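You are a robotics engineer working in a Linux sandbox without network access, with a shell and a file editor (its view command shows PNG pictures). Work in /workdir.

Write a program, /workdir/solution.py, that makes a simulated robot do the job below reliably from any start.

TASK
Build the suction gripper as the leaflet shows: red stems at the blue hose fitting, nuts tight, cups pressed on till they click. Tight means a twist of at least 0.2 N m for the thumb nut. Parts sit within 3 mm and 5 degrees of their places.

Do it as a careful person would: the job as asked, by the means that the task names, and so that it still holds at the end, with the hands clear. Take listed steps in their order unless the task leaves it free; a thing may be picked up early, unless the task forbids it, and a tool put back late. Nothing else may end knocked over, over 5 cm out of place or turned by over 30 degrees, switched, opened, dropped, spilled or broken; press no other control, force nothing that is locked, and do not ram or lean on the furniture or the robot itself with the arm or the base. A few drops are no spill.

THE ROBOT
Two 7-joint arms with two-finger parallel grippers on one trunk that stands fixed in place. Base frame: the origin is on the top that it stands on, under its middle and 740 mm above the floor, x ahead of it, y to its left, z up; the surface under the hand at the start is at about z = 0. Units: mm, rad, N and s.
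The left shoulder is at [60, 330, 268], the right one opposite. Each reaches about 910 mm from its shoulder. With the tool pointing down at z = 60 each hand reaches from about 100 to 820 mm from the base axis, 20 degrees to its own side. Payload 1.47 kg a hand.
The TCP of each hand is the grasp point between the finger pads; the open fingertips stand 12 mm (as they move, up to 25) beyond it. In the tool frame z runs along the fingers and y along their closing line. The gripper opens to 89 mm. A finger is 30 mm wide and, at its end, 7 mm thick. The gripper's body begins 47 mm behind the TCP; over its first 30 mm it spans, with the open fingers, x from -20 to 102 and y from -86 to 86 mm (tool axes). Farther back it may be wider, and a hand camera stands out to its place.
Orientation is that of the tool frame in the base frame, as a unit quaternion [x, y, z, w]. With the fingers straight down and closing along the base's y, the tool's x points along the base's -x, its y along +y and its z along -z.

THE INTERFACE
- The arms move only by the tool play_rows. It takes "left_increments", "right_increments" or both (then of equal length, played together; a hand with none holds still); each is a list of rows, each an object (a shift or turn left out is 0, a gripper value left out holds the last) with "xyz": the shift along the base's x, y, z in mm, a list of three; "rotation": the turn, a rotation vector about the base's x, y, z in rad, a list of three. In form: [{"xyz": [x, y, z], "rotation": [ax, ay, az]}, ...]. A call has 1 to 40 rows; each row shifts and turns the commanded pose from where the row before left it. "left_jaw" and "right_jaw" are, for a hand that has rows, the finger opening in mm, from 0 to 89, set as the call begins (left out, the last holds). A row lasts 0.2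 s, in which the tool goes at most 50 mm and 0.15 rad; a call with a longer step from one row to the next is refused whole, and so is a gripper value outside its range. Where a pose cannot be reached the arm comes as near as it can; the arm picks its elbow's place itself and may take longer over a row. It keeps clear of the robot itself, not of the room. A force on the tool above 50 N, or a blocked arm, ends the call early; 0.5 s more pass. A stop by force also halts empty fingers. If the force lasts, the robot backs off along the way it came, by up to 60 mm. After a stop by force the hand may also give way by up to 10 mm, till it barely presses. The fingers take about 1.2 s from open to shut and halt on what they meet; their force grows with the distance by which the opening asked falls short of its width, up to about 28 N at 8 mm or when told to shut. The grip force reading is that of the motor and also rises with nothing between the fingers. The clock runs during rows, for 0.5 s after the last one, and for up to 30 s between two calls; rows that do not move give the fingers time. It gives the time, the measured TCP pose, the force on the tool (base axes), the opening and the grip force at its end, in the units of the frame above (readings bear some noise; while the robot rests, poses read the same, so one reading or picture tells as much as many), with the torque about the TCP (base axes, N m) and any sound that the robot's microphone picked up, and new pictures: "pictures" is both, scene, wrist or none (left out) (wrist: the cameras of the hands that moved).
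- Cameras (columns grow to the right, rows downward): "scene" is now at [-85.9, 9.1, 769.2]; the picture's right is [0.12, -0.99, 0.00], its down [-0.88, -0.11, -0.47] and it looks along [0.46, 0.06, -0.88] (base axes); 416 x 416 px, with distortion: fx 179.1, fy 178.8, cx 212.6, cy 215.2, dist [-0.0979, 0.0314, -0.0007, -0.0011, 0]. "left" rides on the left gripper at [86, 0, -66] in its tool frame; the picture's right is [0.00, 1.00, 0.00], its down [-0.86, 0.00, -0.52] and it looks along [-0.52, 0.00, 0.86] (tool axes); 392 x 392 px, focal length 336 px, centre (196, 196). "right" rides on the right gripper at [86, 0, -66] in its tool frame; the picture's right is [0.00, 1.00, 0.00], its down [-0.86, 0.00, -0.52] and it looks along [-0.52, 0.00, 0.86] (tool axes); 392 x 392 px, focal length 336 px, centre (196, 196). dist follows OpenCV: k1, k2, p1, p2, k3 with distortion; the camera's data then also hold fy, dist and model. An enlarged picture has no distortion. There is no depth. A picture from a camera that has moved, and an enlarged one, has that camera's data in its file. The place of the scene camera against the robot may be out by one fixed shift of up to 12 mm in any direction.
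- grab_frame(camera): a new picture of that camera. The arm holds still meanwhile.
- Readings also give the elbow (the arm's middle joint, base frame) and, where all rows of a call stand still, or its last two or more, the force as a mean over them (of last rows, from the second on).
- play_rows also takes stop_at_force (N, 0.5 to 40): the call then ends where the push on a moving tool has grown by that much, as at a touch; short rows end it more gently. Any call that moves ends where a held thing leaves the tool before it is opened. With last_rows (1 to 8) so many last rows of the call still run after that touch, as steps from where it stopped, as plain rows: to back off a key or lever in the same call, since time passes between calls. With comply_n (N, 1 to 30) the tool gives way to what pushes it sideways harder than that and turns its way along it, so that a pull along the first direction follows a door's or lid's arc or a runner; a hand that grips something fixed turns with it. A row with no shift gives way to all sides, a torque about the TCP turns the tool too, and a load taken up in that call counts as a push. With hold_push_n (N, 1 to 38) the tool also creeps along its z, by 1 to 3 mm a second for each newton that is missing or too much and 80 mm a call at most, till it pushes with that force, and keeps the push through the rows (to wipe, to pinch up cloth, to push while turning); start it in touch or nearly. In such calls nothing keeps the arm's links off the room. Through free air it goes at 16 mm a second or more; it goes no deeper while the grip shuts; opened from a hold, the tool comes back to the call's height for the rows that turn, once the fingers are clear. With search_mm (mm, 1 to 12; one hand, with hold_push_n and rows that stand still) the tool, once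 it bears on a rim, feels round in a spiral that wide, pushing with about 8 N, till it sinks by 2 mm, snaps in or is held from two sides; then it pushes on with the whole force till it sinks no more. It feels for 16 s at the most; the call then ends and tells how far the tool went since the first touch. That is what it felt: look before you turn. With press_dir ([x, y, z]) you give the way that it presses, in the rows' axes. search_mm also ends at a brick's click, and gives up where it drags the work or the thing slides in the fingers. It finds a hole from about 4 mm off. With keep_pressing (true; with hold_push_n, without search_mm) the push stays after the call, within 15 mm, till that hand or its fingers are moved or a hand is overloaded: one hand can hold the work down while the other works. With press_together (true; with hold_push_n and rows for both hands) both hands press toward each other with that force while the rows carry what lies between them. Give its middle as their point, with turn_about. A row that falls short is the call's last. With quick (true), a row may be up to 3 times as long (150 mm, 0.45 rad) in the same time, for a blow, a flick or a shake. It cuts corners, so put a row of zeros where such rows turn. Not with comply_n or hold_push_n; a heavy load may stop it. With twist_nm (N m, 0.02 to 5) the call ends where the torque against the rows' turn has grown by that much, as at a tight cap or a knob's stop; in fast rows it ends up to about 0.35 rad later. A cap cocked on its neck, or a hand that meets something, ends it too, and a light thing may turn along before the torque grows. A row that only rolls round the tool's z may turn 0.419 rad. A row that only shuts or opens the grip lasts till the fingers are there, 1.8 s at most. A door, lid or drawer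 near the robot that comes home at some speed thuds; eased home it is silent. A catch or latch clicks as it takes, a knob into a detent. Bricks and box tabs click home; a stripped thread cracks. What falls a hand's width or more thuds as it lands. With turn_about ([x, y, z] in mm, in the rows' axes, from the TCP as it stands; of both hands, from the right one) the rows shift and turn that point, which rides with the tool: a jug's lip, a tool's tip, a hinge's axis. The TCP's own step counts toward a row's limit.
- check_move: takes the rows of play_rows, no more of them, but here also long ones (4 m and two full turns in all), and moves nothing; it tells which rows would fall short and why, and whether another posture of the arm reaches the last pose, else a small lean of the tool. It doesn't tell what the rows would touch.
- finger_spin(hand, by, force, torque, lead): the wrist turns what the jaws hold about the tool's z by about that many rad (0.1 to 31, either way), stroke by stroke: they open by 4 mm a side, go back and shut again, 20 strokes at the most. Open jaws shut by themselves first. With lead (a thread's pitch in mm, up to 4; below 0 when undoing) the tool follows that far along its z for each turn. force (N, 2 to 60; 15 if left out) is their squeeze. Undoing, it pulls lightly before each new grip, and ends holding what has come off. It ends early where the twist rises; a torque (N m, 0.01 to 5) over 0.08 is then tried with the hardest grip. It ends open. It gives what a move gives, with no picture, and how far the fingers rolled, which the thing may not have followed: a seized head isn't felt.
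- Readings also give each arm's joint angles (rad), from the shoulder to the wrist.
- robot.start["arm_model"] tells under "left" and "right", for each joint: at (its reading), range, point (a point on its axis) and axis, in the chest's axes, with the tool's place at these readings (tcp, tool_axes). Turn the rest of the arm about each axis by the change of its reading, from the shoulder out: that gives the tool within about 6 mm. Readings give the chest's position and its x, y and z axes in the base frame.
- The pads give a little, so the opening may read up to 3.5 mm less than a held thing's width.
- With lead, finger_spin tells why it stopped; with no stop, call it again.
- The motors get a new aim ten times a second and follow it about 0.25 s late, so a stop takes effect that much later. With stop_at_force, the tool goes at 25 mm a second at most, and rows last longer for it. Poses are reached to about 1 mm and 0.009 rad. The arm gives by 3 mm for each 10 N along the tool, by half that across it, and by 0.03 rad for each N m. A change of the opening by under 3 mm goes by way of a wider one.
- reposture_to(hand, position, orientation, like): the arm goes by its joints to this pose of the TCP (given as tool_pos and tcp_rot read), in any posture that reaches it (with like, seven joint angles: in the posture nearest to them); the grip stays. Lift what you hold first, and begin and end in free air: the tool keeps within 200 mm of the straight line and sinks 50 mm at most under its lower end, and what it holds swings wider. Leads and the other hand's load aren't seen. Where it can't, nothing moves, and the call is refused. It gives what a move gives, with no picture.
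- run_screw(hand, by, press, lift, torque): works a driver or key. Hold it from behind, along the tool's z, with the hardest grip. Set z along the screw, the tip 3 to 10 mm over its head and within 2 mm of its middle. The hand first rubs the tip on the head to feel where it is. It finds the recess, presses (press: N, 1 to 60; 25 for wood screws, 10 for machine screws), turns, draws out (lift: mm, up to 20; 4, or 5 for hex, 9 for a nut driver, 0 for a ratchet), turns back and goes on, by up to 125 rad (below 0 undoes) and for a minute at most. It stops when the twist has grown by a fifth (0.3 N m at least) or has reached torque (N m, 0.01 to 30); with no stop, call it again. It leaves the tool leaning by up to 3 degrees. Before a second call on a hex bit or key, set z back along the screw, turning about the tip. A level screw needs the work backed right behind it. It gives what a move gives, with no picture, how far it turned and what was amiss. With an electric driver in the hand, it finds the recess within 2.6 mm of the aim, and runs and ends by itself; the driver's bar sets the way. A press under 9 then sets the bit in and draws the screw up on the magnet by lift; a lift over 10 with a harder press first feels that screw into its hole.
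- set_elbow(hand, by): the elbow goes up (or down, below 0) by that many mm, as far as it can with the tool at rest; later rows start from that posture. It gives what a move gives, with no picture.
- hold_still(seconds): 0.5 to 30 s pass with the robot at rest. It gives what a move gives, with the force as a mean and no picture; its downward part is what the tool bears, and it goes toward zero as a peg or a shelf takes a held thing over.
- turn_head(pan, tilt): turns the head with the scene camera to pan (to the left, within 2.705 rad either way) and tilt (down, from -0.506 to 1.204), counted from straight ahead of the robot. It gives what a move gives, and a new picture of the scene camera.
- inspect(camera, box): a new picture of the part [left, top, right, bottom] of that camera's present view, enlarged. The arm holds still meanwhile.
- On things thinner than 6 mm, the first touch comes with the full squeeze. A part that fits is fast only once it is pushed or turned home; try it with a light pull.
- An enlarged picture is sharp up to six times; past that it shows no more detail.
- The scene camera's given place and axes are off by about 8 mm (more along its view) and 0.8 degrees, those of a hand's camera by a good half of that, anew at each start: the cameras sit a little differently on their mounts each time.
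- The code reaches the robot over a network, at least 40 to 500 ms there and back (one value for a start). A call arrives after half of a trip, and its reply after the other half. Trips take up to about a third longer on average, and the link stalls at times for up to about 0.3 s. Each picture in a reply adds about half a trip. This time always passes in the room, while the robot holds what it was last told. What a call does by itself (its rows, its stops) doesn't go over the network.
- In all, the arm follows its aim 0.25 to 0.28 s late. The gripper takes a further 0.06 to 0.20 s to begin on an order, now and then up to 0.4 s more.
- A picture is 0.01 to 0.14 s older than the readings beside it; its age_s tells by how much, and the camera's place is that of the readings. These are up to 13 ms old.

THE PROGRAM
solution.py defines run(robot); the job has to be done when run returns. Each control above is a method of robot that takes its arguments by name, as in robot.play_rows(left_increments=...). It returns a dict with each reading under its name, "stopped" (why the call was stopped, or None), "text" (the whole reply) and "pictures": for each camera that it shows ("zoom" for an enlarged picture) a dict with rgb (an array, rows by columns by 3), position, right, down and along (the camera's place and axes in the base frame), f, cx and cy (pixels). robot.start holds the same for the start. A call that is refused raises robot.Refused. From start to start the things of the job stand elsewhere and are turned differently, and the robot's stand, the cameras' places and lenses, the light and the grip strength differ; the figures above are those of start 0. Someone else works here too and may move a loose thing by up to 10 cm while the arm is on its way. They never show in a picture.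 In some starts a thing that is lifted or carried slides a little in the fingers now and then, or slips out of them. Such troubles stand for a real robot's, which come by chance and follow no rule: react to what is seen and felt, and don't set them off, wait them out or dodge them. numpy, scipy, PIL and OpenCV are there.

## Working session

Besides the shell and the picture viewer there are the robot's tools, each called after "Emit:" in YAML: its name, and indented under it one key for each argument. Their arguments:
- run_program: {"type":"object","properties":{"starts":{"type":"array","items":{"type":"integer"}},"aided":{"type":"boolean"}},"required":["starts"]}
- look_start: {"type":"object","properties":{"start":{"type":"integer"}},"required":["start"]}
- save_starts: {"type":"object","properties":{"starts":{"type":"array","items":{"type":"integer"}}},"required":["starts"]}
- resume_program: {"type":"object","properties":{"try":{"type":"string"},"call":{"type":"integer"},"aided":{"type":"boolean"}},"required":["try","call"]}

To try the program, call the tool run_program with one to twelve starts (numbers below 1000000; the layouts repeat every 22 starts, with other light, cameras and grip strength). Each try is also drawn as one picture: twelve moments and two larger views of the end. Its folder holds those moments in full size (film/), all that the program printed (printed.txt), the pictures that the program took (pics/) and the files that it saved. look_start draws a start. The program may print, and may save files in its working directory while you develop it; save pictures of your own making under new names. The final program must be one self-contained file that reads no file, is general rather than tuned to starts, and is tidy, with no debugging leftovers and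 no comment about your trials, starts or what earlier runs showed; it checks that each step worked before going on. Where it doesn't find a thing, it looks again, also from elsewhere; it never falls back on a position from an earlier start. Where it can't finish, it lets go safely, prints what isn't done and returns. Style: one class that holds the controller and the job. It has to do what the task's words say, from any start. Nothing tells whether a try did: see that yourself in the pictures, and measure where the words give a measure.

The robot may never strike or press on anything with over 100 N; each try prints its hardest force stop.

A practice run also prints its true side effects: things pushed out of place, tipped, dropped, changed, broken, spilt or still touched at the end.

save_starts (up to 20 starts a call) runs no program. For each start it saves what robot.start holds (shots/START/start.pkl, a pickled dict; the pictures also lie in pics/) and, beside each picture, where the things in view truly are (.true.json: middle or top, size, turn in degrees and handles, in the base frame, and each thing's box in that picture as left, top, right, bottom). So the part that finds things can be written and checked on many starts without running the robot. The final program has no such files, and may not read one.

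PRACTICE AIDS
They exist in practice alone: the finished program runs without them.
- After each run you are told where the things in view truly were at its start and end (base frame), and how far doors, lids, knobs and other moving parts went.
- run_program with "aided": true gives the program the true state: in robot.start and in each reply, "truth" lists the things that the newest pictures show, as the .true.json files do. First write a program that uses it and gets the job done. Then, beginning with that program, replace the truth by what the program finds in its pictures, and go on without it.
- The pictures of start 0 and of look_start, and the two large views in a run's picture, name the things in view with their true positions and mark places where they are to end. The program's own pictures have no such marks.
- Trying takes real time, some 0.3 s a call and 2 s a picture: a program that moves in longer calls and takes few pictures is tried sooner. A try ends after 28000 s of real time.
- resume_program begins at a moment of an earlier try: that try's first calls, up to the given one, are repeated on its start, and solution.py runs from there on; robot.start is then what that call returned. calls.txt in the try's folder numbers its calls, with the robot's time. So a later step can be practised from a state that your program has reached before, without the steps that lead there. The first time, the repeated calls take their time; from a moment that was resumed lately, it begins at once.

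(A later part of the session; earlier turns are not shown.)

```bash
cd /workdir && cat src/j_job.py src/z_run.py x_dev.py x_a.py x_b.py x_p.py build.py mk.py ed.py
```

```text
    # ------------------------------------------------------------------------ putting the parts in
    def seat_pose(self, hand, held, seat, yaws=None, but=()):
        """The best tool pose that has the held part in its seat, as (cost, pose); the pose is None if there is none."""
        width, points = KINDS[held.kind].width, self.obstacles(but)
        pitch, best = righting_pitch(held), (np.inf, None)
        if yaws is None:
            yaws = heading(seat.axes[:, 0]) + (np.array([0, np.pi]) if seat.kind == "bar" else YAWS)
        for yaw in yaws:
            pose = np.r_[seat.at - tool_axes(yaw, pitch) @ held.at, yaw, pitch]
            effort = max(strain(hand, pose), strain(hand, pose + [0, 0, seat.entry + 15, 0, 0]))
            roll = wrist_roll(hand, pose)
            cost = 2 * effort ** 2 + 12 * max(0, effort - 0.9) + 0.1 * abs(roll - wrist_roll(hand, self.pose(hand))) + abs(roll) * (seat.kind == "nut")
            if effort < 1.12 + 0.08 * (len(yaws) == 1) and cost < best[0]:
                room = room_at(hand_boxes(width, width + 9), pose + [0, 0, FREE_FALL * (seat.kind == "filter"), 0, 0], points, UP)
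                if room > -1 - (len(yaws) == 1):
                    best = min(best, (cost + 3 / (2 + min(room, 10)), pose), key=lambda option: option[0])
        return best

    def above_seat(self, hand, seat):
        return carried(self.held[hand], *self.measured(hand)).at[2] - seat.at[2]

    def bring(self, hand, seat):
        """Carries the held part to just above where it enters. Returns whether it got there."""
        yaws = list(heading(seat.axes[:, 0]) + (np.array([0, np.pi]) if seat.kind == "bar" else YAWS))
        there = False
        for _ in range(5):
            pose = self.seat_pose(hand, self.held[hand], seat, yaws)[1]
            there = pose is not None and self.reach(hand, pose + [0, 0, seat.entry + 14, 0, 0], onward=[pose])
            if there or pose is None:
                break
            yaws = [yaw for yaw in yaws if abs(wrap(yaw - pose[3])) > 0.4]
        self.check_held(hand)
        if not there:
            self.balks[hand] += 1
            return False
        held = self.held[hand]
        along = held.axes[:, 0] @ tool_axes(0, pose[4]).T
        final = self.seat_pose(hand, held, seat, [pose[3] - np.arctan(along[1] / along[0]) * (seat.kind == "bar")])[1]
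        if final is None or abs(final[4] - pose[4]) > 0.3:
            return False
        foot = held.at - UP @ axes_of(final) * height_of(held.kind) / 2
        return not self.close_in(hand, final, foot, UP, seat.entry + np.array([8, 4, 1.5]), stop_at_force=5)

    def lower(self, hand, seat, rest):
        """Lowers the held part to `rest` above its seat, giving way where it rubs. Returns whether it got there."""
        for force in (4, 6, 6, 8, 8):
            before = self.above_seat(hand, seat)
            self.shift(hand, -UP * (before - rest + 2), 1.5, stop_at_force=force)
            now = self.above_seat(hand, seat)
            if now < rest + 1.2 or now > before - 1:
                break
        return now < rest + 1.2

    def press(self, hand, force, **options):
        self.play(hand, [(np.zeros(3), np.zeros(3))] * 4, hold_push_n=force, press_dir=(-UP).tolist(), **options)

    def put_in(self, hand, seat, feel):
        """Brings the held part home, a nut to the start of its thread; with `feel`, it may feel round for the hole."""
        rest, self.sounds = THREAD * (seat.kind == "nut"), ""
        if self.lower(hand, seat, rest):
            self.press(hand, 6)
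        elif feel:
            self.press(hand, 8, search_mm=3)
        if seat.kind == "cup" and "snap" not in self.sounds and self.above_seat(hand, seat) < BARB - 2:
            self.press(hand, 18)
        home = -3 < self.above_seat(hand, seat) - rest < 1.5 + FREE_FALL * (seat.kind == "filter")
        return home and (seat.kind != "cup" or "snap" in self.sounds)

    def roll_range(self, hand, pose):
        """The highest and the lowest yaw to which the hand can roll from this pose."""
        boxes, points, ends = self.boxes(hand)[2:], self.obstacles(), []
        for way in (0.2, -0.2):
            end = pose
            for step in (pose + [0, 0, 0, k * way, 0] for k in range(1, 26)):
                within = np.sign(way) * (wrist_roll(hand, pose) + step[3] - pose[3]) < 2.5
                if not within or gaps(boxes, step, points).min() < 4 or self.elbow_room(hand, [step]) < -25:
                    break
                end = step
            ends.append(end[3])
        return ends

    def twist_home(self, hand):
        """With the hardest grip, turns a nut slowly on while its twist grows. Returns whether it is tight."""
        twists = []
        while len(twists) < 3 or len(twists) < 15 and twists[-1] > 0.4 * TIGHT:
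            self.play(hand, [(np.zeros(3), -0.01 * UP * k) for k in (0, 1, 1, 1, 0, 0)], 0)
            twists.append(self.readings[hand + "_moment"][2])
            if twists[-1] > 1.5 * TIGHT:
                break
        return max(twists) > 1.2 * TIGHT

    def tighten(self, hand, seat):
        """Starts the held nut on its thread, runs it down stroke by stroke and twists it. Returns whether it is tight."""
        self.play(hand, [(np.zeros(3), -0.13 * UP)] * 12, hold_push_n=4, twist_nm=0.15,
                  turn_about=(self.measured(hand)[1] @ self.held[hand].at).tolist())
        width, self.held[hand] = KINDS["nut"].width, None
        self.set_jaw(hand, width + 10)
        middle = np.array([0, 0, fingertip(width) - 3])
        pose = np.r_[seat.at + UP * middle[2], self.pose(hand)[3], 0]
        self.close_in(hand, pose, middle, UP, (0,))
        first, last = self.roll_range(hand, pose)
        for _ in range(int(3 * np.pi * THREAD / LEAD / max(first - last, 1)) + 3):
            self.roll(hand, first - self.pose(hand)[3], width + 10)
            self.close_in(hand, np.r_[pose[:3], first, 0], middle, UP, (0,))
            if self.roll(hand, last - first, width - 4, twist_nm=TIGHT / 2) and self.twist_home(hand):
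                return True
        return False

    def install(self, number):
        """One go at filling a seat. Returns whether the part was left in it."""
        seat = self.seats[number]
        hand = self.fetch(seat)
        for attempt in range(3):
            if not self.bring(hand, seat):
                break
            if self.put_in(hand, seat, feel=attempt > 0 or seat.kind != "bar"):
                fast = seat.kind != "nut" or self.tighten(hand, seat)
                self.let_go(hand, KINDS[seat.kind].width + 9, UP, max(45, seat.entry + 20))
                self.fitted[number] = seat
                if self.confirm(hand, number) and not fast:
                    del self.fitted[number]
                    raise RuntimeError("a nut could not be tightened")
                return number in self.fitted
            self.shift(hand, UP * max(5.0, seat.entry + 14 - self.above_seat(hand, seat)), 3)
        self.check_held(hand)
        self.set_down(hand)
        return False

    # ------------------------------------------------------------------------ checking the work
    def confirm(self, hand, number):
        """Looks whether a part is in its seat, in doubt from other sides too; if it is not, the seat is open again."""
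        seat = self.seats[number]
        distance, radius = (250, None) if seat.kind == "bar" else (170, 50)
        view = self.look(hand, seat.at if radius else None, radius)
        for yaw in (*(self.pose(hand)[3] + np.array([1.0, -1.0, 2.5])), None):
            if view is not None and sits_in(seat, view):
                return True
            if yaw is not None:
                view = self.go_and_look(hand, seat.at, distance, yaw, view, radius)
        del self.fitted[number]
        self.strays.append(seat)
        return False

    def review(self):
        """Confirms all the fitted parts that are not yet covered."""
        middle = np.r_[self.manifold[:2], PLATE_Z + 20]
        numbers = [number for number, seat in self.fitted.items() if seat.cover not in self.fitted]
        first = self.nearest_hand(middle)
        hand = next((hand for hand in (first, OTHER[first]) if numbers and self.go_and_look(hand, middle, 270)), first)
        for number in numbers:
            self.confirm(hand, number)

    # ------------------------------------------------------------------------ the job
    def build(self):
        self.find_bench()
        for hand in sorted(SHOULDER, key=lambda hand: np.linalg.norm(self.pose(hand)[:2] - self.manifold[:2])):
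            self.calibrate(hand)
        self.survey()
        self.seats = seats_on(self.manifold)
        self.fill_seats()

    def open_seats(self):
        return [number for number in range(len(self.seats)) if number not in self.fitted]

    def fill_seats(self):
        setbacks = 0
        while self.open_seats():
            number = self.open_seats()[0]
            try:
                done = self.install(number)
            except InterruptedError:
                done = False
            setbacks += not done
            if setbacks > 25:
                raise RuntimeError(f"a {self.seats[number].kind} would not go into its place")
            if done:
                self.balks.clear()
            if not done or number in STEP_ENDS:
                self.review()
            while self.strays:
                self.track_down(self.strays.pop(0))

    def withdraw(self):
        """Sets down what is still held, and takes both hands clear of the work."""
        for hand in SHOULDER:
            if self.held[hand] is not None:
                with suppress(InterruptedError):
                    self.set_down(hand)
        if self.fixed is not None:
            self.stand_clear()

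    def run(self):
        for step in (self.build, self.withdraw):
            try:
                step()
            except (RuntimeError, self.robot.Refused) as trouble:
                print(f"Stopped: {trouble}.")
        missing = [self.seats[number].kind for number in self.open_seats()] if self.seats else ["all parts"]
        print("Not fitted: " + ", ".join(missing) + "." if missing else "The suction gripper is built.")


def run(robot):
    Builder(robot).run()


# ---- development harness
import pickle, base64, zlib, time, traceback
NAME={'dust filter':'filter','long stem':'red stem','short stem':'grey stem','clamp bar':'bar','thumb nut':'nut','suction cup':'cup'}
np.set_printoptions(precision=2,suppress=True,linewidth=200)
def show(p): return 'None' if p is None else '%s %s T%.0f s%.2f'%(p.kind,p.at.round(1),np.degrees(tilt_of(p)),p.score)
class Counting:
    def __init__(s,r): s.r=r; s.n=0; s.start=r.start; s.Refused=r.Refused
    def __getattr__(s,k):
        def f(**a):
            s.n+=1
            r=getattr(s.r,k)(**a)
            if k=='check_move' and 'fall short' in r['text']: s.log('  check:',r['text'][r['text'].find('('):][:150])
            return r
        return f
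KEYS='aim mount pairs held scene_shift manifold leaflet board loose fitted cluttered failed_grips taken_from seats strays balks'.split()
class Dev(Builder):
    def __init__(s,robot):
        super().__init__(Counting(robot)); s.views=[]; s.joints=[]; s.truth={}; s.states={}; s.depth=0; s.out=open('log.txt','w'); s.t0=time.time(); s.robot.log=s.log
    def log(s,*a):
        print('%4d %6.1f '%(s.robot.n,s.readings['t'])+' '*s.depth,*a,file=s.out,flush=True)
    def call(s,control,**a):
        if time.time()-s.t0>s.cap: s.cap+=300; raise RuntimeError('wall clock')
        r=super().call(control,**a)
        for o in r.get('truth') or []:
            if o['name'] in NAME: s.last_truth=r['truth']
        if control not in('grab_frame','inspect'):
            s.joints.append((s.robot.n,control,*[(r[h+'_tool_pos'],r[h+'_elbow'],r[h+'_joint angles'],r[h+'_tcp_rot']) for h in SHOULDER],r['t']))
            h='left' if 'left_increments' in a or a.get('hand')=='left' else 'right'
            opt={k:v for k,v in a.items() if 'increments' not in k and k not in('press_dir','turn_about')}
            if r.get('stopped') or 'hold_push_n' in a or s.why[-1:]==['tighten'] or control=='finger_spin' or 'twist_nm' in a or 'heard' in r['text'].lower():
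                extra=[l.split('; the commanded')[0] for l in r['text'].splitlines() if not l.startswith(('t:','left_','right_','chest','head','left joints','right joints'))]
                s.log('  >',control,opt,'|',' '.join(extra).replace('the force on the tool changed by as much as was asked','force')[:420],'| F',r[h+'_wrist_force'],'M',r[h+'_moment'],'w',r[h+'_grip_width'],'z',r[h+'_tool_pos'][2])
        return r
    def keep(s,v):
        d={k:x for k,x in vars(v).items() if k not in('rgb','cache')}
        d.update(jpg=cv2.imencode('.png',v.rgb.astype(np.uint8))[1].tobytes(),n=s.robot.n,truth=s.readings.get('truth'),held=pickle.loads(pickle.dumps(s.held)),why=s.why[-1] if s.why else '')
        s.views.append(d); return v
    why=[]; cap=3300
    def look(s,*a,**k): return s.keep(super().look(*a,**k))
    def look_from_head(s,*a,**k): return s.keep(super().look_from_head(*a,**k))
    def true(s,p):
        T=[o for o in getattr(s,'last_truth',[]) if NAME.get(o['name'])==p.kind]
        if not T: return ''
        o=min(T,key=lambda o:np.linalg.norm(p.at-o['centre'])); return 'true-err %s T%d'%((p.at-o['centre']).round(1),o['tilt'])
    def state(s):
        d={k:getattr(s,k) for k in KEYS}; d['head']=Record(**{**vars(s.head),'rgb':np.empty((416,416,0)),'cache':{}}); d['n']=s.robot.n
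        d['readings']={k:v for k,v in s.readings.items() if k not in('pictures','truth','arm_model','text')}
        return pickle.dumps(d)
    def restore(s,blob):
        d=pickle.loads(zlib.decompress(base64.b64decode(blob))); s.robot.n=d.pop('n'); r=d.pop('readings'); vars(s).update(d); s.readings={**r,**s.readings}
        s.fixed=fixed_points(s.manifold,s.leaflet); s.seats=seats_on(s.manifold); s.fitted={n:s.seats[n] for n in s.fitted}
def traced(name,before=None,after=None,state=False):
    base=getattr(Builder,name)
    def f(s,*a,**k):
        if state: s.states[(name,s.robot.n)]=s.state()
        if before: s.log(name,before(s,*a,**k))
        s.depth+=1; s.why.append(name)
        try: r=base(s,*a,**k)
        except InterruptedError:
            if name=='install': s.log('SLIPPED',show(s.strays[-1]))
            raise
        finally: s.depth-=1; s.why.pop()
        if after: s.log(name,'->',after(s,r,*a,**k))
        return r
    setattr(Dev,name,f)
traced('calibrate',None,lambda s,r,h:(h,s.manifold))
traced('survey',None,lambda s,r:'leaflet %s board %s\n'%(s.leaflet,s.board and (s.board.at,round(np.degrees(heading(s.board.axes[:,0]))),round(s.board.score,2)))+'\n'.join('        '+show(p) for p in s.loose))
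traced('install',lambda s,n:'%d %s real %.0f'%(n,show(s.seats[n]),time.time()-s.t0),lambda s,r,n:r,True)
traced('tighten',None,lambda s,r,h,seat:'%s M %s z %.1f'%(r,s.readings[h+'_moment'],s.measured(h)[0][2]),True)
traced('review',lambda s:'',None,True)
traced('track_down',lambda s,p:show(p),lambda s,r,p:'; '.join(show(q)+' '+s.true(q) for q in s.loose if q.kind==p.kind),True)
traced('search',lambda s,k,near,most=None:(k,near,most),lambda s,r,k,near,most=None:[show(p) for p in s.loose if p.kind==k])
traced('examine',None,lambda s,r,p,h,yaw=None:'%s %s %s %s'%(r,h,show(p),s.true(p)))
traced('take',None,lambda s,r,p,g:'%s direct %s %s pose %s jaw %.0f cost %.1f w %.1f'%(r,g.direct,g.hand,g.pose,g.jaw,g.cost,s.width(g.hand)))
traced('check_held',None,lambda s,r,h:'at %s axis %s %s'%(s.held[h].at,s.held[h].axes[:,2].round(3),s.true(carried(s.held[h],*s.measured(h)))))
traced('set_down',lambda s,h:h,lambda s,r,h:show(s.loose[-1])+' pitch %.2f'%s.pose(h)[4])
traced('bring',None,lambda s,r,h,seat:'%s %s'%(r,s.held[h] and (carried(s.held[h],*s.measured(h)).at-seat.at)))
traced('put_in',None,lambda s,r,h,seat,feel:'%s %s'%(r,s.held[h] and (carried(s.held[h],*s.measured(h)).at-seat.at)),True)
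traced('confirm',None,lambda s,r,h,n:'%d %s %s'%(n,r,s.true(s.seats[n])))
_travel=Builder.travel
def travel(s,h,goal,*a,**k):
    r=_travel(s,h,goal,*a,**k)
    if not r: s.log('travel failed',h,goal,'strain %.2f'%strain(h,goal))
    return r
Dev.travel=travel
def harness(robot,body,blob=None):
    b=Dev(robot)
    try:
        if blob: b.restore(blob)
        body(b)
    except Exception:
        b.log(traceback.format_exc()); print(traceback.format_exc()[-500:])
    b.states[('end',b.robot.n)]=b.state()
    print('fitted',len(b.fitted),'real',round(time.time()-b.t0))
    pickle.dump(dict(views=b.views,joints=b.joints,states=b.states,m=b.manifold,leaflet=b.leaflet),open('dev.pkl','wb'))
def run(robot):
    harness(robot,lambda b:b.run())
def run(robot):
    def body(b):
        b.build=b.fill_seats
        b.run()
    harness(robot,body,BLOB)
def run(robot):
    def body(b):
        b.cap=900
        def fill():
            for n in (8,10,12):
                b.install(n)
        b.fill_seats=fill
        b.run()
    harness(robot,body)
import sys,glob
parts=sys.argv[1:]
src=''.join(open(f).read() for f in sorted(glob.glob('src/[a-y]_*.py')))
for p in parts: src+=open(p).read()
open('solution.py','w').write(src)
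compile(src,'solution.py','exec')
print(len(src.splitlines()),'lines')
# usage: mk.py run call body.py  -> solution.py that resumes from a saved state
import sys,glob,pickle,zlib,base64,subprocess
exec(open('lib.py').read())
D=pickle.load(open(glob.glob('runs/%s*/dev.pkl'%sys.argv[1])[0],'rb'))
if len(sys.argv)<3: print(list(D['states'])); sys.exit()
st=[v for k,v in D['states'].items() if k[1]==int(sys.argv[2])][0]
open('x_blob.py','w').write('BLOB=%r\n'%base64.b64encode(zlib.compress(st)).decode())
subprocess.run([sys.executable,'build.py','x_dev.py','x_blob.py',sys.argv[3]])
def edit(path):
    global s,P
    P='/workdir/'+path; s=open(P).read()
def done(): open(P,'w').write(s)
def rep(a,b):
    global s
    assert s.count(a)==1,(s.count(a),a)
    s=s.replace(a,b); done()
def between(a,b,new):
    global s
    i=s.index(a); j=s.index(b,i) if b else len(s)
    s=s[:i]+new+s[j:]; done()
```

```bash
cd /workdir && ls runs | tail -30 | tr '\n' ' '; echo; cut -c1-260 runs/019_start16/log.txt | sed -n '/install 10/,$p' | head -120
```

```text
007_start9 008_start0 009_start0 010_start0 011_start0 012_start0 013_start0 014_start0 015_start0 015_start1 015_start10 015_start11 015_start2 015_start3 015_start4 015_start5 015_start6 015_start7 015_start8 015_start9 016_start3 016_start5 016_start7 016_start9 017_start5 018_start5 019_start12 019_start16 019_start3 019_start5 
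 140  220.2  install 10 nut [221.3 235.3  81. ] T0 s0.00 real 340
 151  239.8   examine -> True left nut [122.1  -8.4   9. ] T0 s0.94 true-err [-0.9 -0.4 -0. ] T0
 160  254.9    check_held -> at [-4.7   0.04 23.75] axis [-0.  0. -1.] true-err [ 1.9  3.5 -1.3] T0
 160  254.9   take -> True direct True left pose [122.09  -8.37  31.16   1.05   0.  ] jaw 41 cost 0.7 w 25.5
 164  261.1    check_held -> at [-4.83  0.05 23.73] axis [-0.  0. -1.] true-err [-4.3  2.3 -1.4] T0
 167  265.8   bring -> True [-0.43 -0.22 13.5 ]
 168  267.6      > play_rows {'stop_at_force': 4} | stopped in row 5 (left hand): force | F [0.9, 0.9, 0.3] M [0.0, 0.02, -0.03] w 25.5 z 115.7
 169  269.2      > play_rows {'stop_at_force': 6} | stopped in row 3 (left hand): force | F [0.4, 0.2, 1.2] M [0.0, -0.02, 0.02] w 25.5 z 115.7
 170  280.1      > play_rows {'hold_push_n': 8, 'search_mm': 3} | the left tool went since the first touch: [-1.1, 1.7, -4.7] stopped in row 4 (left hand): it sank and bears again, or is held from two sides | F [-0.2, -2.0, 0.6] M [-0.04, 0.0, 0.03] w 25.0 z 1
 170  280.1   put_in -> True [-0.89  0.38  6.16]
 171  283.5      > play_rows {'hold_push_n': 4, 'twist_nm': 0.15} |  | F [1.4, 0.4, 4.0] M [-0.09, -0.02, -0.02] w 25.0 z 110.7
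 172  285.4      > play_rows {'left_jaw': 35.8} |  | F [-0.1, 0.0, 0.9] M [0.01, 0.02, -0.01] w 35.6 z 110.7
 173  286.8      > play_rows {} |  | F [-0.5, -0.6, -0.8] M [0.0, 0.02, -0.04] w 35.6 z 102.1
 174  290.1      > play_rows {'left_jaw': 35.8} |  | F [0.1, 1.4, 0.1] M [0.01, 0.05, -0.04] w 35.6 z 101.3
 175  291.3      > play_rows {} |  | F [-0.3, 1.0, 0.0] M [-0.04, -0.01, -0.01] w 35.6 z 103.6
 176  295.4      > play_rows {'twist_nm': 0.1, 'left_jaw': 21.8} |  | F [2.2, -2.4, 0.1] M [-0.11, -0.06, 0.04] w 26.1 z 103.2
 177  299.6      > play_rows {'left_jaw': 35.8} |  | F [0.0, 0.2, -0.8] M [-0.02, -0.02, -0.01] w 35.9 z 103.8
 178  300.6      > play_rows {} |  | F [0.4, -0.2, -0.3] M [0.0, 0.04, 0.04] w 35.9 z 102.6
 179  304.9      > play_rows {'twist_nm': 0.1, 'left_jaw': 21.8} |  | F [7.0, -7.7, -0.6] M [-0.03, -0.07, 0.04] w 24.8 z 102.8
 180  309.4      > play_rows {'left_jaw': 35.8} |  | F [0.2, 0.7, 0.6] M [-0.04, 0.0, 0.02] w 35.5 z 103.3
 181  310.4      > play_rows {} |  | F [-0.2, 0.3, -0.1] M [-0.02, -0.04, -0.04] w 35.5 z 102.1
 182  314.2      > play_rows {'twist_nm': 0.1, 'left_jaw': 21.8} |  | F [2.8, -0.3, 0.0] M [-0.11, -0.07, 0.01] w 25.2 z 102.6
 183  318.6      > play_rows {'left_jaw': 35.8} |  | F [-0.8, 0.6, -0.6] M [0.02, 0.01, 0.02] w 35.8 z 102.4
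 184  319.8      > play_rows {} |  | F [0.2, 0.8, -0.2] M [-0.02, 0.01, 0.02] w 35.8 z 102.8
 185  324.4      > play_rows {'twist_nm': 0.1, 'left_jaw': 21.8} |  | F [7.5, -8.3, 0.3] M [-0.06, -0.1, 0.04] w 24.8 z 103.8
 186  328.8      > play_rows {'left_jaw': 35.8} |  | F [0.4, 0.4, -0.2] M [-0.01, 0.0, 0.03] w 35.6 z 105.0
 187  330.0      > play_rows {} |  | F [0.6, -0.1, 0.2] M [-0.01, 0.02, -0.01] w 35.6 z 102.0
 188  334.0      > play_rows {'twist_nm': 0.1, 'left_jaw': 21.8} |  | F [0.7, -2.3, -0.1] M [-0.01, -0.02, 0.06] w 25.4 z 101.9
 189  338.1      > play_rows {'left_jaw': 35.8} |  | F [-0.5, 0.1, -0.1] M [0.02, -0.05, 0.0] w 35.7 z 101.3
 190  339.3      > play_rows {} |  | F [-0.7, -0.8, -0.2] M [0.0, 0.0, 0.0] w 35.7 z 103.6
 191  343.3      > play_rows {'twist_nm': 0.1, 'left_jaw': 21.8} |  | F [3.1, -7.2, -0.1] M [-0.12, -0.05, 0.01] w 25.2 z 102.9
 192  347.8      > play_rows {'left_jaw': 35.8} |  | F [0.7, 0.2, -0.2] M [0.01, 0.02, 0.02] w 35.5 z 104.0
 193  349.0      > play_rows {} |  | F [-0.9, 0.0, 0.5] M [-0.03, 0.0, -0.03] w 35.5 z 102.6
 194  353.0      > play_rows {'twist_nm': 0.1, 'left_jaw': 21.8} |  | F [2.2, -7.9, -0.4] M [-0.12, -0.04, 0.02] w 25.1 z 102.1
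 195  357.4      > play_rows {'left_jaw': 35.8} |  | F [0.1, -0.2, 0.1] M [-0.03, -0.01, 0.02] w 35.7 z 103.5
 196  358.4      > play_rows {} |  | F [0.8, 0.4, -1.0] M [0.03, -0.04, -0.03] w 35.7 z 103.3
 197  362.9      > play_rows {'twist_nm': 0.1, 'left_jaw': 21.8} | stopped in row 14 (left hand): the torque grew by the amount asked | F [0.3, -1.5, 0.3] M [0.04, -0.01, -0.07] w 25.2 z 102.7
 198  365.5      > play_rows {'left_jaw': 0.0} |  | F [-1.3, -0.4, 1.5] M [0.06, 0.14, 0.01] w 25.2 z 102.7
 199  367.6      > play_rows {'left_jaw': 0.0} |  | F [-1.3, 1.1, 0.1] M [-0.16, -0.15, 0.1] w 25.2 z 102.6
 200  369.6      > play_rows {'left_jaw': 0.0} |  | F [0.0, -3.7, -0.5] M [0.11, 0.16, 0.02] w 25.2 z 102.5
 201  373.4      > play_rows {'left_jaw': 35.8} |  | F [-0.6, -1.1, 0.4] M [0.01, 0.04, -0.03] w 35.2 z 103.0
 202  374.6      > play_rows {} |  | F [0.3, 0.2, 1.0] M [0.02, -0.02, 0.02] w 35.2 z 103.8
 203  376.2      > play_rows {'twist_nm': 0.1, 'left_jaw': 21.8} | stopped in row 3 (left hand): the torque grew by the amount asked | F [-1.2, 0.2, 0.0] M [0.07, -0.01, 0.0] w 25.0 z 103.7
 204  378.6      > play_rows {'left_jaw': 0.0} |  | F [0.4, -1.3, -1.3] M [-0.03, 0.17, 0.1] w 25.0 z 103.7
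 205  380.7      > play_rows {'left_jaw': 0.0} |  | F [0.1, -0.4, -0.6] M [0.02, -0.14, 0.06] w 25.0 z 103.7
 206  382.7      > play_rows {'left_jaw': 0.0} |  | F [-2.2, 3.8, 2.7] M [0.05, -0.21, 0.08] w 25.0 z 103.7
 207  384.9      > play_rows {'left_jaw': 35.8} |  | F [-0.3, 0.1, 0.6] M [-0.02, -0.01, -0.06] w 35.4 z 103.4
 208  385.9      > play_rows {} |  | F [-0.6, -0.5, -0.5] M [0.01, -0.05, 0.01] w 35.4 z 103.4
 209  387.7      > play_rows {'twist_nm': 0.1, 'left_jaw': 21.8} | stopped in row 3 (left hand): the torque grew by the amount asked | F [-0.5, 0.4, 0.5] M [0.07, 0.03, 0.05] w 25.2 z 103.2
 210  389.9      > play_rows {'left_jaw': 0.0} |  | F [-0.7, 0.7, 0.5] M [-0.02, -0.24, 0.01] w 25.2 z 103.2
 211  391.9      > play_rows {'left_jaw': 0.0} |  | F [0.9, -0.8, -0.8] M [0.03, 0.11, 0.24] w 25.2 z 103.1
 212  393.9      > play_rows {'left_jaw': 0.0} |  | F [-2.2, 4.1, 1.2] M [0.01, -0.22, 0.1] w 25.2 z 103.1
 213  395.9      > play_rows {'left_jaw': 0.0} |  | F [-0.8, 2.7, 0.2] M [0.02, 0.14, 0.23] w 25.2 z 103.1
 214  397.9      > play_rows {'left_jaw': 0.0} |  | F [-3.3, 4.6, 2.8] M [0.05, -0.13, 0.12] w 25.2 z 103.0
 215  400.0      > play_rows {'left_jaw': 0.0} |  | F [-1.6, 0.1, 1.1] M [0.07, 0.0, 0.17] w 25.4 z 102.9
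 216  402.0      > play_rows {'left_jaw': 0.0} |  | F [-0.2, 0.1, 0.9] M [0.06, 0.16, 0.19] w 25.4 z 102.9
 217  404.1      > play_rows {'left_jaw': 0.0} |  | F [1.2, -1.4, 1.0] M [0.04, 0.19, 0.25] w 25.4 z 102.8
 218  406.1      > play_rows {'left_jaw': 0.0} |  | F [1.0, -0.2, -0.4] M [0.03, 0.18, 0.19] w 25.4 z 102.8
 219  408.1      > play_rows {'left_jaw': 0.0} |  | F [0.1, -3.9, -0.1] M [-0.13, -0.07, 0.13] w 25.4 z 102.7
 220  410.1      > play_rows {'left_jaw': 0.0} |  | F [2.7, 2.7, -0.3] M [-0.03, -0.35, 0.14] w 25.4 z 102.9
 221  412.1      > play_rows {'left_jaw': 0.0} |  | F [-0.2, 0.7, -1.0] M [-0.11, -0.26, 0.12] w 25.9 z 102.9
 222  414.1      > play_rows {'left_jaw': 0.0} |  | F [0.3, -0.2, -0.6] M [0.04, 0.18, 0.17] w 25.9 z 102.9
 223  416.1      > play_rows {'left_jaw': 0.0} |  | F [3.9, 2.2, -0.8] M [-0.04, -0.22, 0.23] w 25.9 z 102.8
 224  418.1      > play_rows {'left_jaw': 0.0} |  | F [5.5, 3.1, -0.2] M [0.08, -0.05, 0.19] w 25.9 z 102.8
 224  418.1   tighten -> True M [0.08, -0.05, 0.19] z 102.8
 228  422.2   confirm -> 10 True true-err [-0.7  1.3  0. ] T0
 228  422.2  install -> True
 228  422.2  install 12 nut [221.2  45.3  81. ] T0 s0.00 real 614
 236  434.2   examine -> True left nut [ 76.6 -91.7   9. ] T0 s0.96 true-err [-0.4  0.3 -0. ] T0
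 245  447.4    check_held -> at [-1.79  0.07 23.19] axis [-0.01 -0.   -1.  ] true-err [-3.4  2.1 -1. ] T0
 245  447.4   take -> True direct True left pose [ 76.6  -91.73  31.16   2.62   0.  ] jaw 41 cost 1.2 w 25.4
 251  454.8    check_held -> at [-1.8   0.09 23.29] axis [-0.01 -0.   -1.  ] true-err [-2.2  3.7 -1.6] T1
 254  459.5   bring -> True [ 0.85  0.22 12.82]
 255  461.2      > play_rows {'stop_at_force': 4} | stopped in row 4 (left hand): force | F [0.1, 0.1, 0.7] M [-0.01, -0.01, 0.02] w 25.4 z 115.3
 256  462.9      > play_rows {'stop_at_force': 6} | stopped in row 4 (left hand): force | F [-0.6, 1.1, -0.2] M [-0.02, 0.03, -0.01] w 25.4 z 115.0
 257  472.9      > play_rows {'hold_push_n': 8, 'search_mm': 3} | the left tool went since the first touch: [-2.3, 5.4, -5.1] stopped in row 4 (left hand): it sank and bears again, or is held from two sides | F [-0.3, 0.4, -0.8] M [-0.01, -0.05, 0.06] w 25.2 z
 257  472.9   put_in -> True [-0.86  3.52  5.28]
 258  476.1      > play_rows {'hold_push_n': 4, 'twist_nm': 0.15} |  | F [11.4, 0.0, -0.5] M [0.02, -0.22, 0.01] w 25.2 z 109.8
 259  478.0      > play_rows {'left_jaw': 35.8} |  | F [0.4, 0.2, 0.8] M [-0.02, 0.02, 0.0] w 35.4 z 109.7
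 260  479.4      > play_rows {} |  | F [-1.3, 0.3, -0.8] M [-0.01, 0.02, 0.04] w 35.4 z 102.1
 261  482.6      > play_rows {'left_jaw': 35.8} |  | F [0.3, 0.5, -0.9] M [0.02, -0.01, 0.01] w 35.3 z 101.1
 262  484.1      > play_rows {} |  | F [0.2, 0.1, 0.1] M [-0.02, -0.02, 0.01] w 35.3 z 101.5
 263  488.1      > play_rows {'twist_nm': 0.1, 'left_jaw': 21.8} |  | F [5.2, 1.8, 0.1] M [-0.06, -0.1, 0.01] w 25.4 z 101.4
 264  492.7      > play_rows {'left_jaw': 35.8} |  | F [-0.4, -0.5, -0.8] M [0.0, 0.01, 0.0] w 36.1 z 102.4
 265  493.8      > play_rows {} |  | F [0.6, 0.1, 0.9] M [0.0, 0.0, 0.0] w 36.1 z 103.6
 266  497.8      > play_rows {'twist_nm': 0.1, 'left_jaw': 21.8} |  | F [6.1, -1.3, 0.3] M [0.02, -0.1, 0.03] w 25.8 z 103.2
 267  502.0      > play_rows {'left_jaw': 35.8} |  | F [0.7, -0.3, -0.4] M [-0.02, 0.01, -0.01] w 35.8 z 104.1
 268  503.0      > play_rows {} |  | F [-0.5, -0.5, -0.5] M [0.04, -0.01, -0.05] w 35.8 z 103.6
 269  507.0      > play_rows {'twist_nm': 0.1, 'left_jaw': 21.8} |  | F [4.1, 3.5, 1.0] M [0.08, -0.04, 0.01] w 25.3 z 103.1
 270  511.6      > play_rows {'left_jaw': 35.8} |  | F [0.1, 0.2, 0.8] M [-0.01, -0.01, 0.03] w 35.5 z 102.8
 271  512.6      > play_rows {} |  | F [-0.5, -0.8, -0.2] M [0.01, -0.01, 0.02] w 35.5 z 102.7
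 272  516.4      > play_rows {'twist_nm': 0.1, 'left_jaw': 21.8} |  | F [4.0, -1.1, 0.8] M [-0.02, -0.03, 0.06] w 25.0 z 102.1
 273  520.9      > play_rows {'left_jaw': 35.8} |  | F [-0.4, -0.2, 0.5] M [-0.02, 0.02, 0.0] w 35.7 z 102.4
 274  521.9      > play_rows {} |  | F [-0.2, 0.4, -0.3] M [-0.02, -0.02, -0.03] w 35.7 z 103.5
 275  525.9      > play_rows {'twist_nm': 0.1, 'left_jaw': 21.8} |  | F [5.3, 1.1, 0.3] M [0.08, -0.09, 0.03] w 25.0 z 103.7
 276  530.1      > play_rows {'left_jaw': 35.8} |  | F [-0.7, 0.0, -0.2] M [0.0, 0.01, 0.01] w 35.2 z 102.9
 277  531.1      > play_rows {} |  | F [0.0, 0.9, 0.3] M [-0.01, -0.04, 0.01] w 35.2 z 103.6
 278  535.1      > play_rows {'twist_nm': 0.1, 'left_jaw': 21.8} |  | F [5.5, 1.7, -0.3] M [-0.05, -0.12, 0.02] w 25.2 z 102.9
 279  539.5      > play_rows {'left_jaw': 35.8} |  | F [0.9, 0.3, 0.3] M [0.02, -0.02, 0.01] w 35.6 z 103.9
 280  540.5      > play_rows {} |  | F [0.5, 0.4, -0.6] M [0.01, 0.01, -0.04] w 35.6 z 104.0
 281  544.8      > play_rows {'twist_nm': 0.1, 'left_jaw': 21.8} |  | F [2.7, 0.0, -0.1] M [-0.05, -0.06, 0.03] w 25.3 z 102.1
 282  548.8      > play_rows {'left_jaw': 35.8} |  | F [0.0, -0.3, 0.2] M [0.01, 0.03, 0.03] w 35.5 z 102.9
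 283  549.8      > play_rows {} |  | F [0.2, 0.2, 0.3] M [0.0, -0.01, 0.0] w 35.5 z 103.4
 284  554.0      > play_rows {'twist_nm': 0.1, 'left_jaw': 21.8} | stopped in row 14 (left hand): the torque grew by the amount asked | F [-0.1, 1.4, 0.1] M [-0.03, -0.01, -0.05] w 25.2 z 102.8
 285  556.5      > play_rows {'left_jaw': 0.0} |  | F [-0.3, 0.5, 0.9] M [0.0, -0.01, 0.09] w 25.2 z 102.8
 286  558.5      > play_rows {'left_jaw': 0.0} |  | F [-0.2, 0.3, -0.3] M [-0.05, -0.02, 0.07] w 25.2 z 102.8
 287  560.5      > play_rows {'left_jaw': 0.0} |  | F [-2.8, -0.5, 0.5] M [-0.1, 0.03, 0.1] w 25.2 z 102.8
 288  562.5      > play_rows {'left_jaw': 0.0} |  | F [-0.5, -0.7, 1.0] M [-0.02, 0.01, 0.06] w 25.2 z 102.9
 289  566.6      > play_rows {'left_jaw': 35.8} |  | F [-0.2, 0.5, -0.2] M [-0.03, 0.0, 0.02] w 35.3 z 102.4
 290  567.6      > play_rows {} |  | F [0.3, -0.3, -0.1] M [0.01, -0.06, 0.0] w 35.3 z 103.5
 291  569.3      > play_rows {'twist_nm': 0.1, 'left_jaw': 21.8} | stopped in row 3 (left hand): the torque grew by the amount asked | F [1.1, -0.3, 0.7] M [0.01, 0.02, 0.01] w 25.1 z 103.6
 292  571.5      > play_rows {'left_jaw': 0.0} |  | F [-2.1, 3.6, 1.2] M [0.01, -0.01, 0.09] w 25.1 z 103.6
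 293  573.5      > play_rows {'left_jaw': 0.0} |  | F [0.3, 0.0, 0.4] M [0.1, 0.19, 0.14] w 25.1 z 103.6
 294  575.5      > play_rows {'left_jaw': 0.0} |  | F [-1.6, -0.3, 1.7] M [0.0, -0.04, 0.05] w 25.1 z 103.6
 295  577.4      > play_rows {'left_jaw': 35.8} |  | F [-0.2, -0.3, -1.0] M [0.04, -0.03, -0.01] w 35.7 z 103.4
 296  578.4      > play_rows {} |  | F [0.5, 0.4, -0.3] M [-0.01, -0.02, 0.0] w 35.7 z 103.4
 297  580.2      > play_rows {'twist_nm': 0.1, 'left_jaw': 21.8} | stopped in row 4 (left hand): the torque grew by the amount asked | F [1.2, 0.1, 0.0] M [0.01, 0.02, 0.01] w 25.7 z 103.4
 298  582.6      > play_rows {'left_jaw': 0.0} |  | F [1.8, -1.8, 0.0] M [-0.21, -0.09, 0.1] w 25.7 z 103.5
 299  584.7      > play_rows {'left_jaw': 0.0} |  | F [4.5, -1.0, 0.7] M [-0.1, -0.06, 0.18] w 25.7 z 103.5
 300  586.7      > play_rows {'left_jaw': 0.0} |  | F [2.9, -1.1, 1.7] M [-0.14, -0.24, 0.13] w 25.7 z 103.5
```

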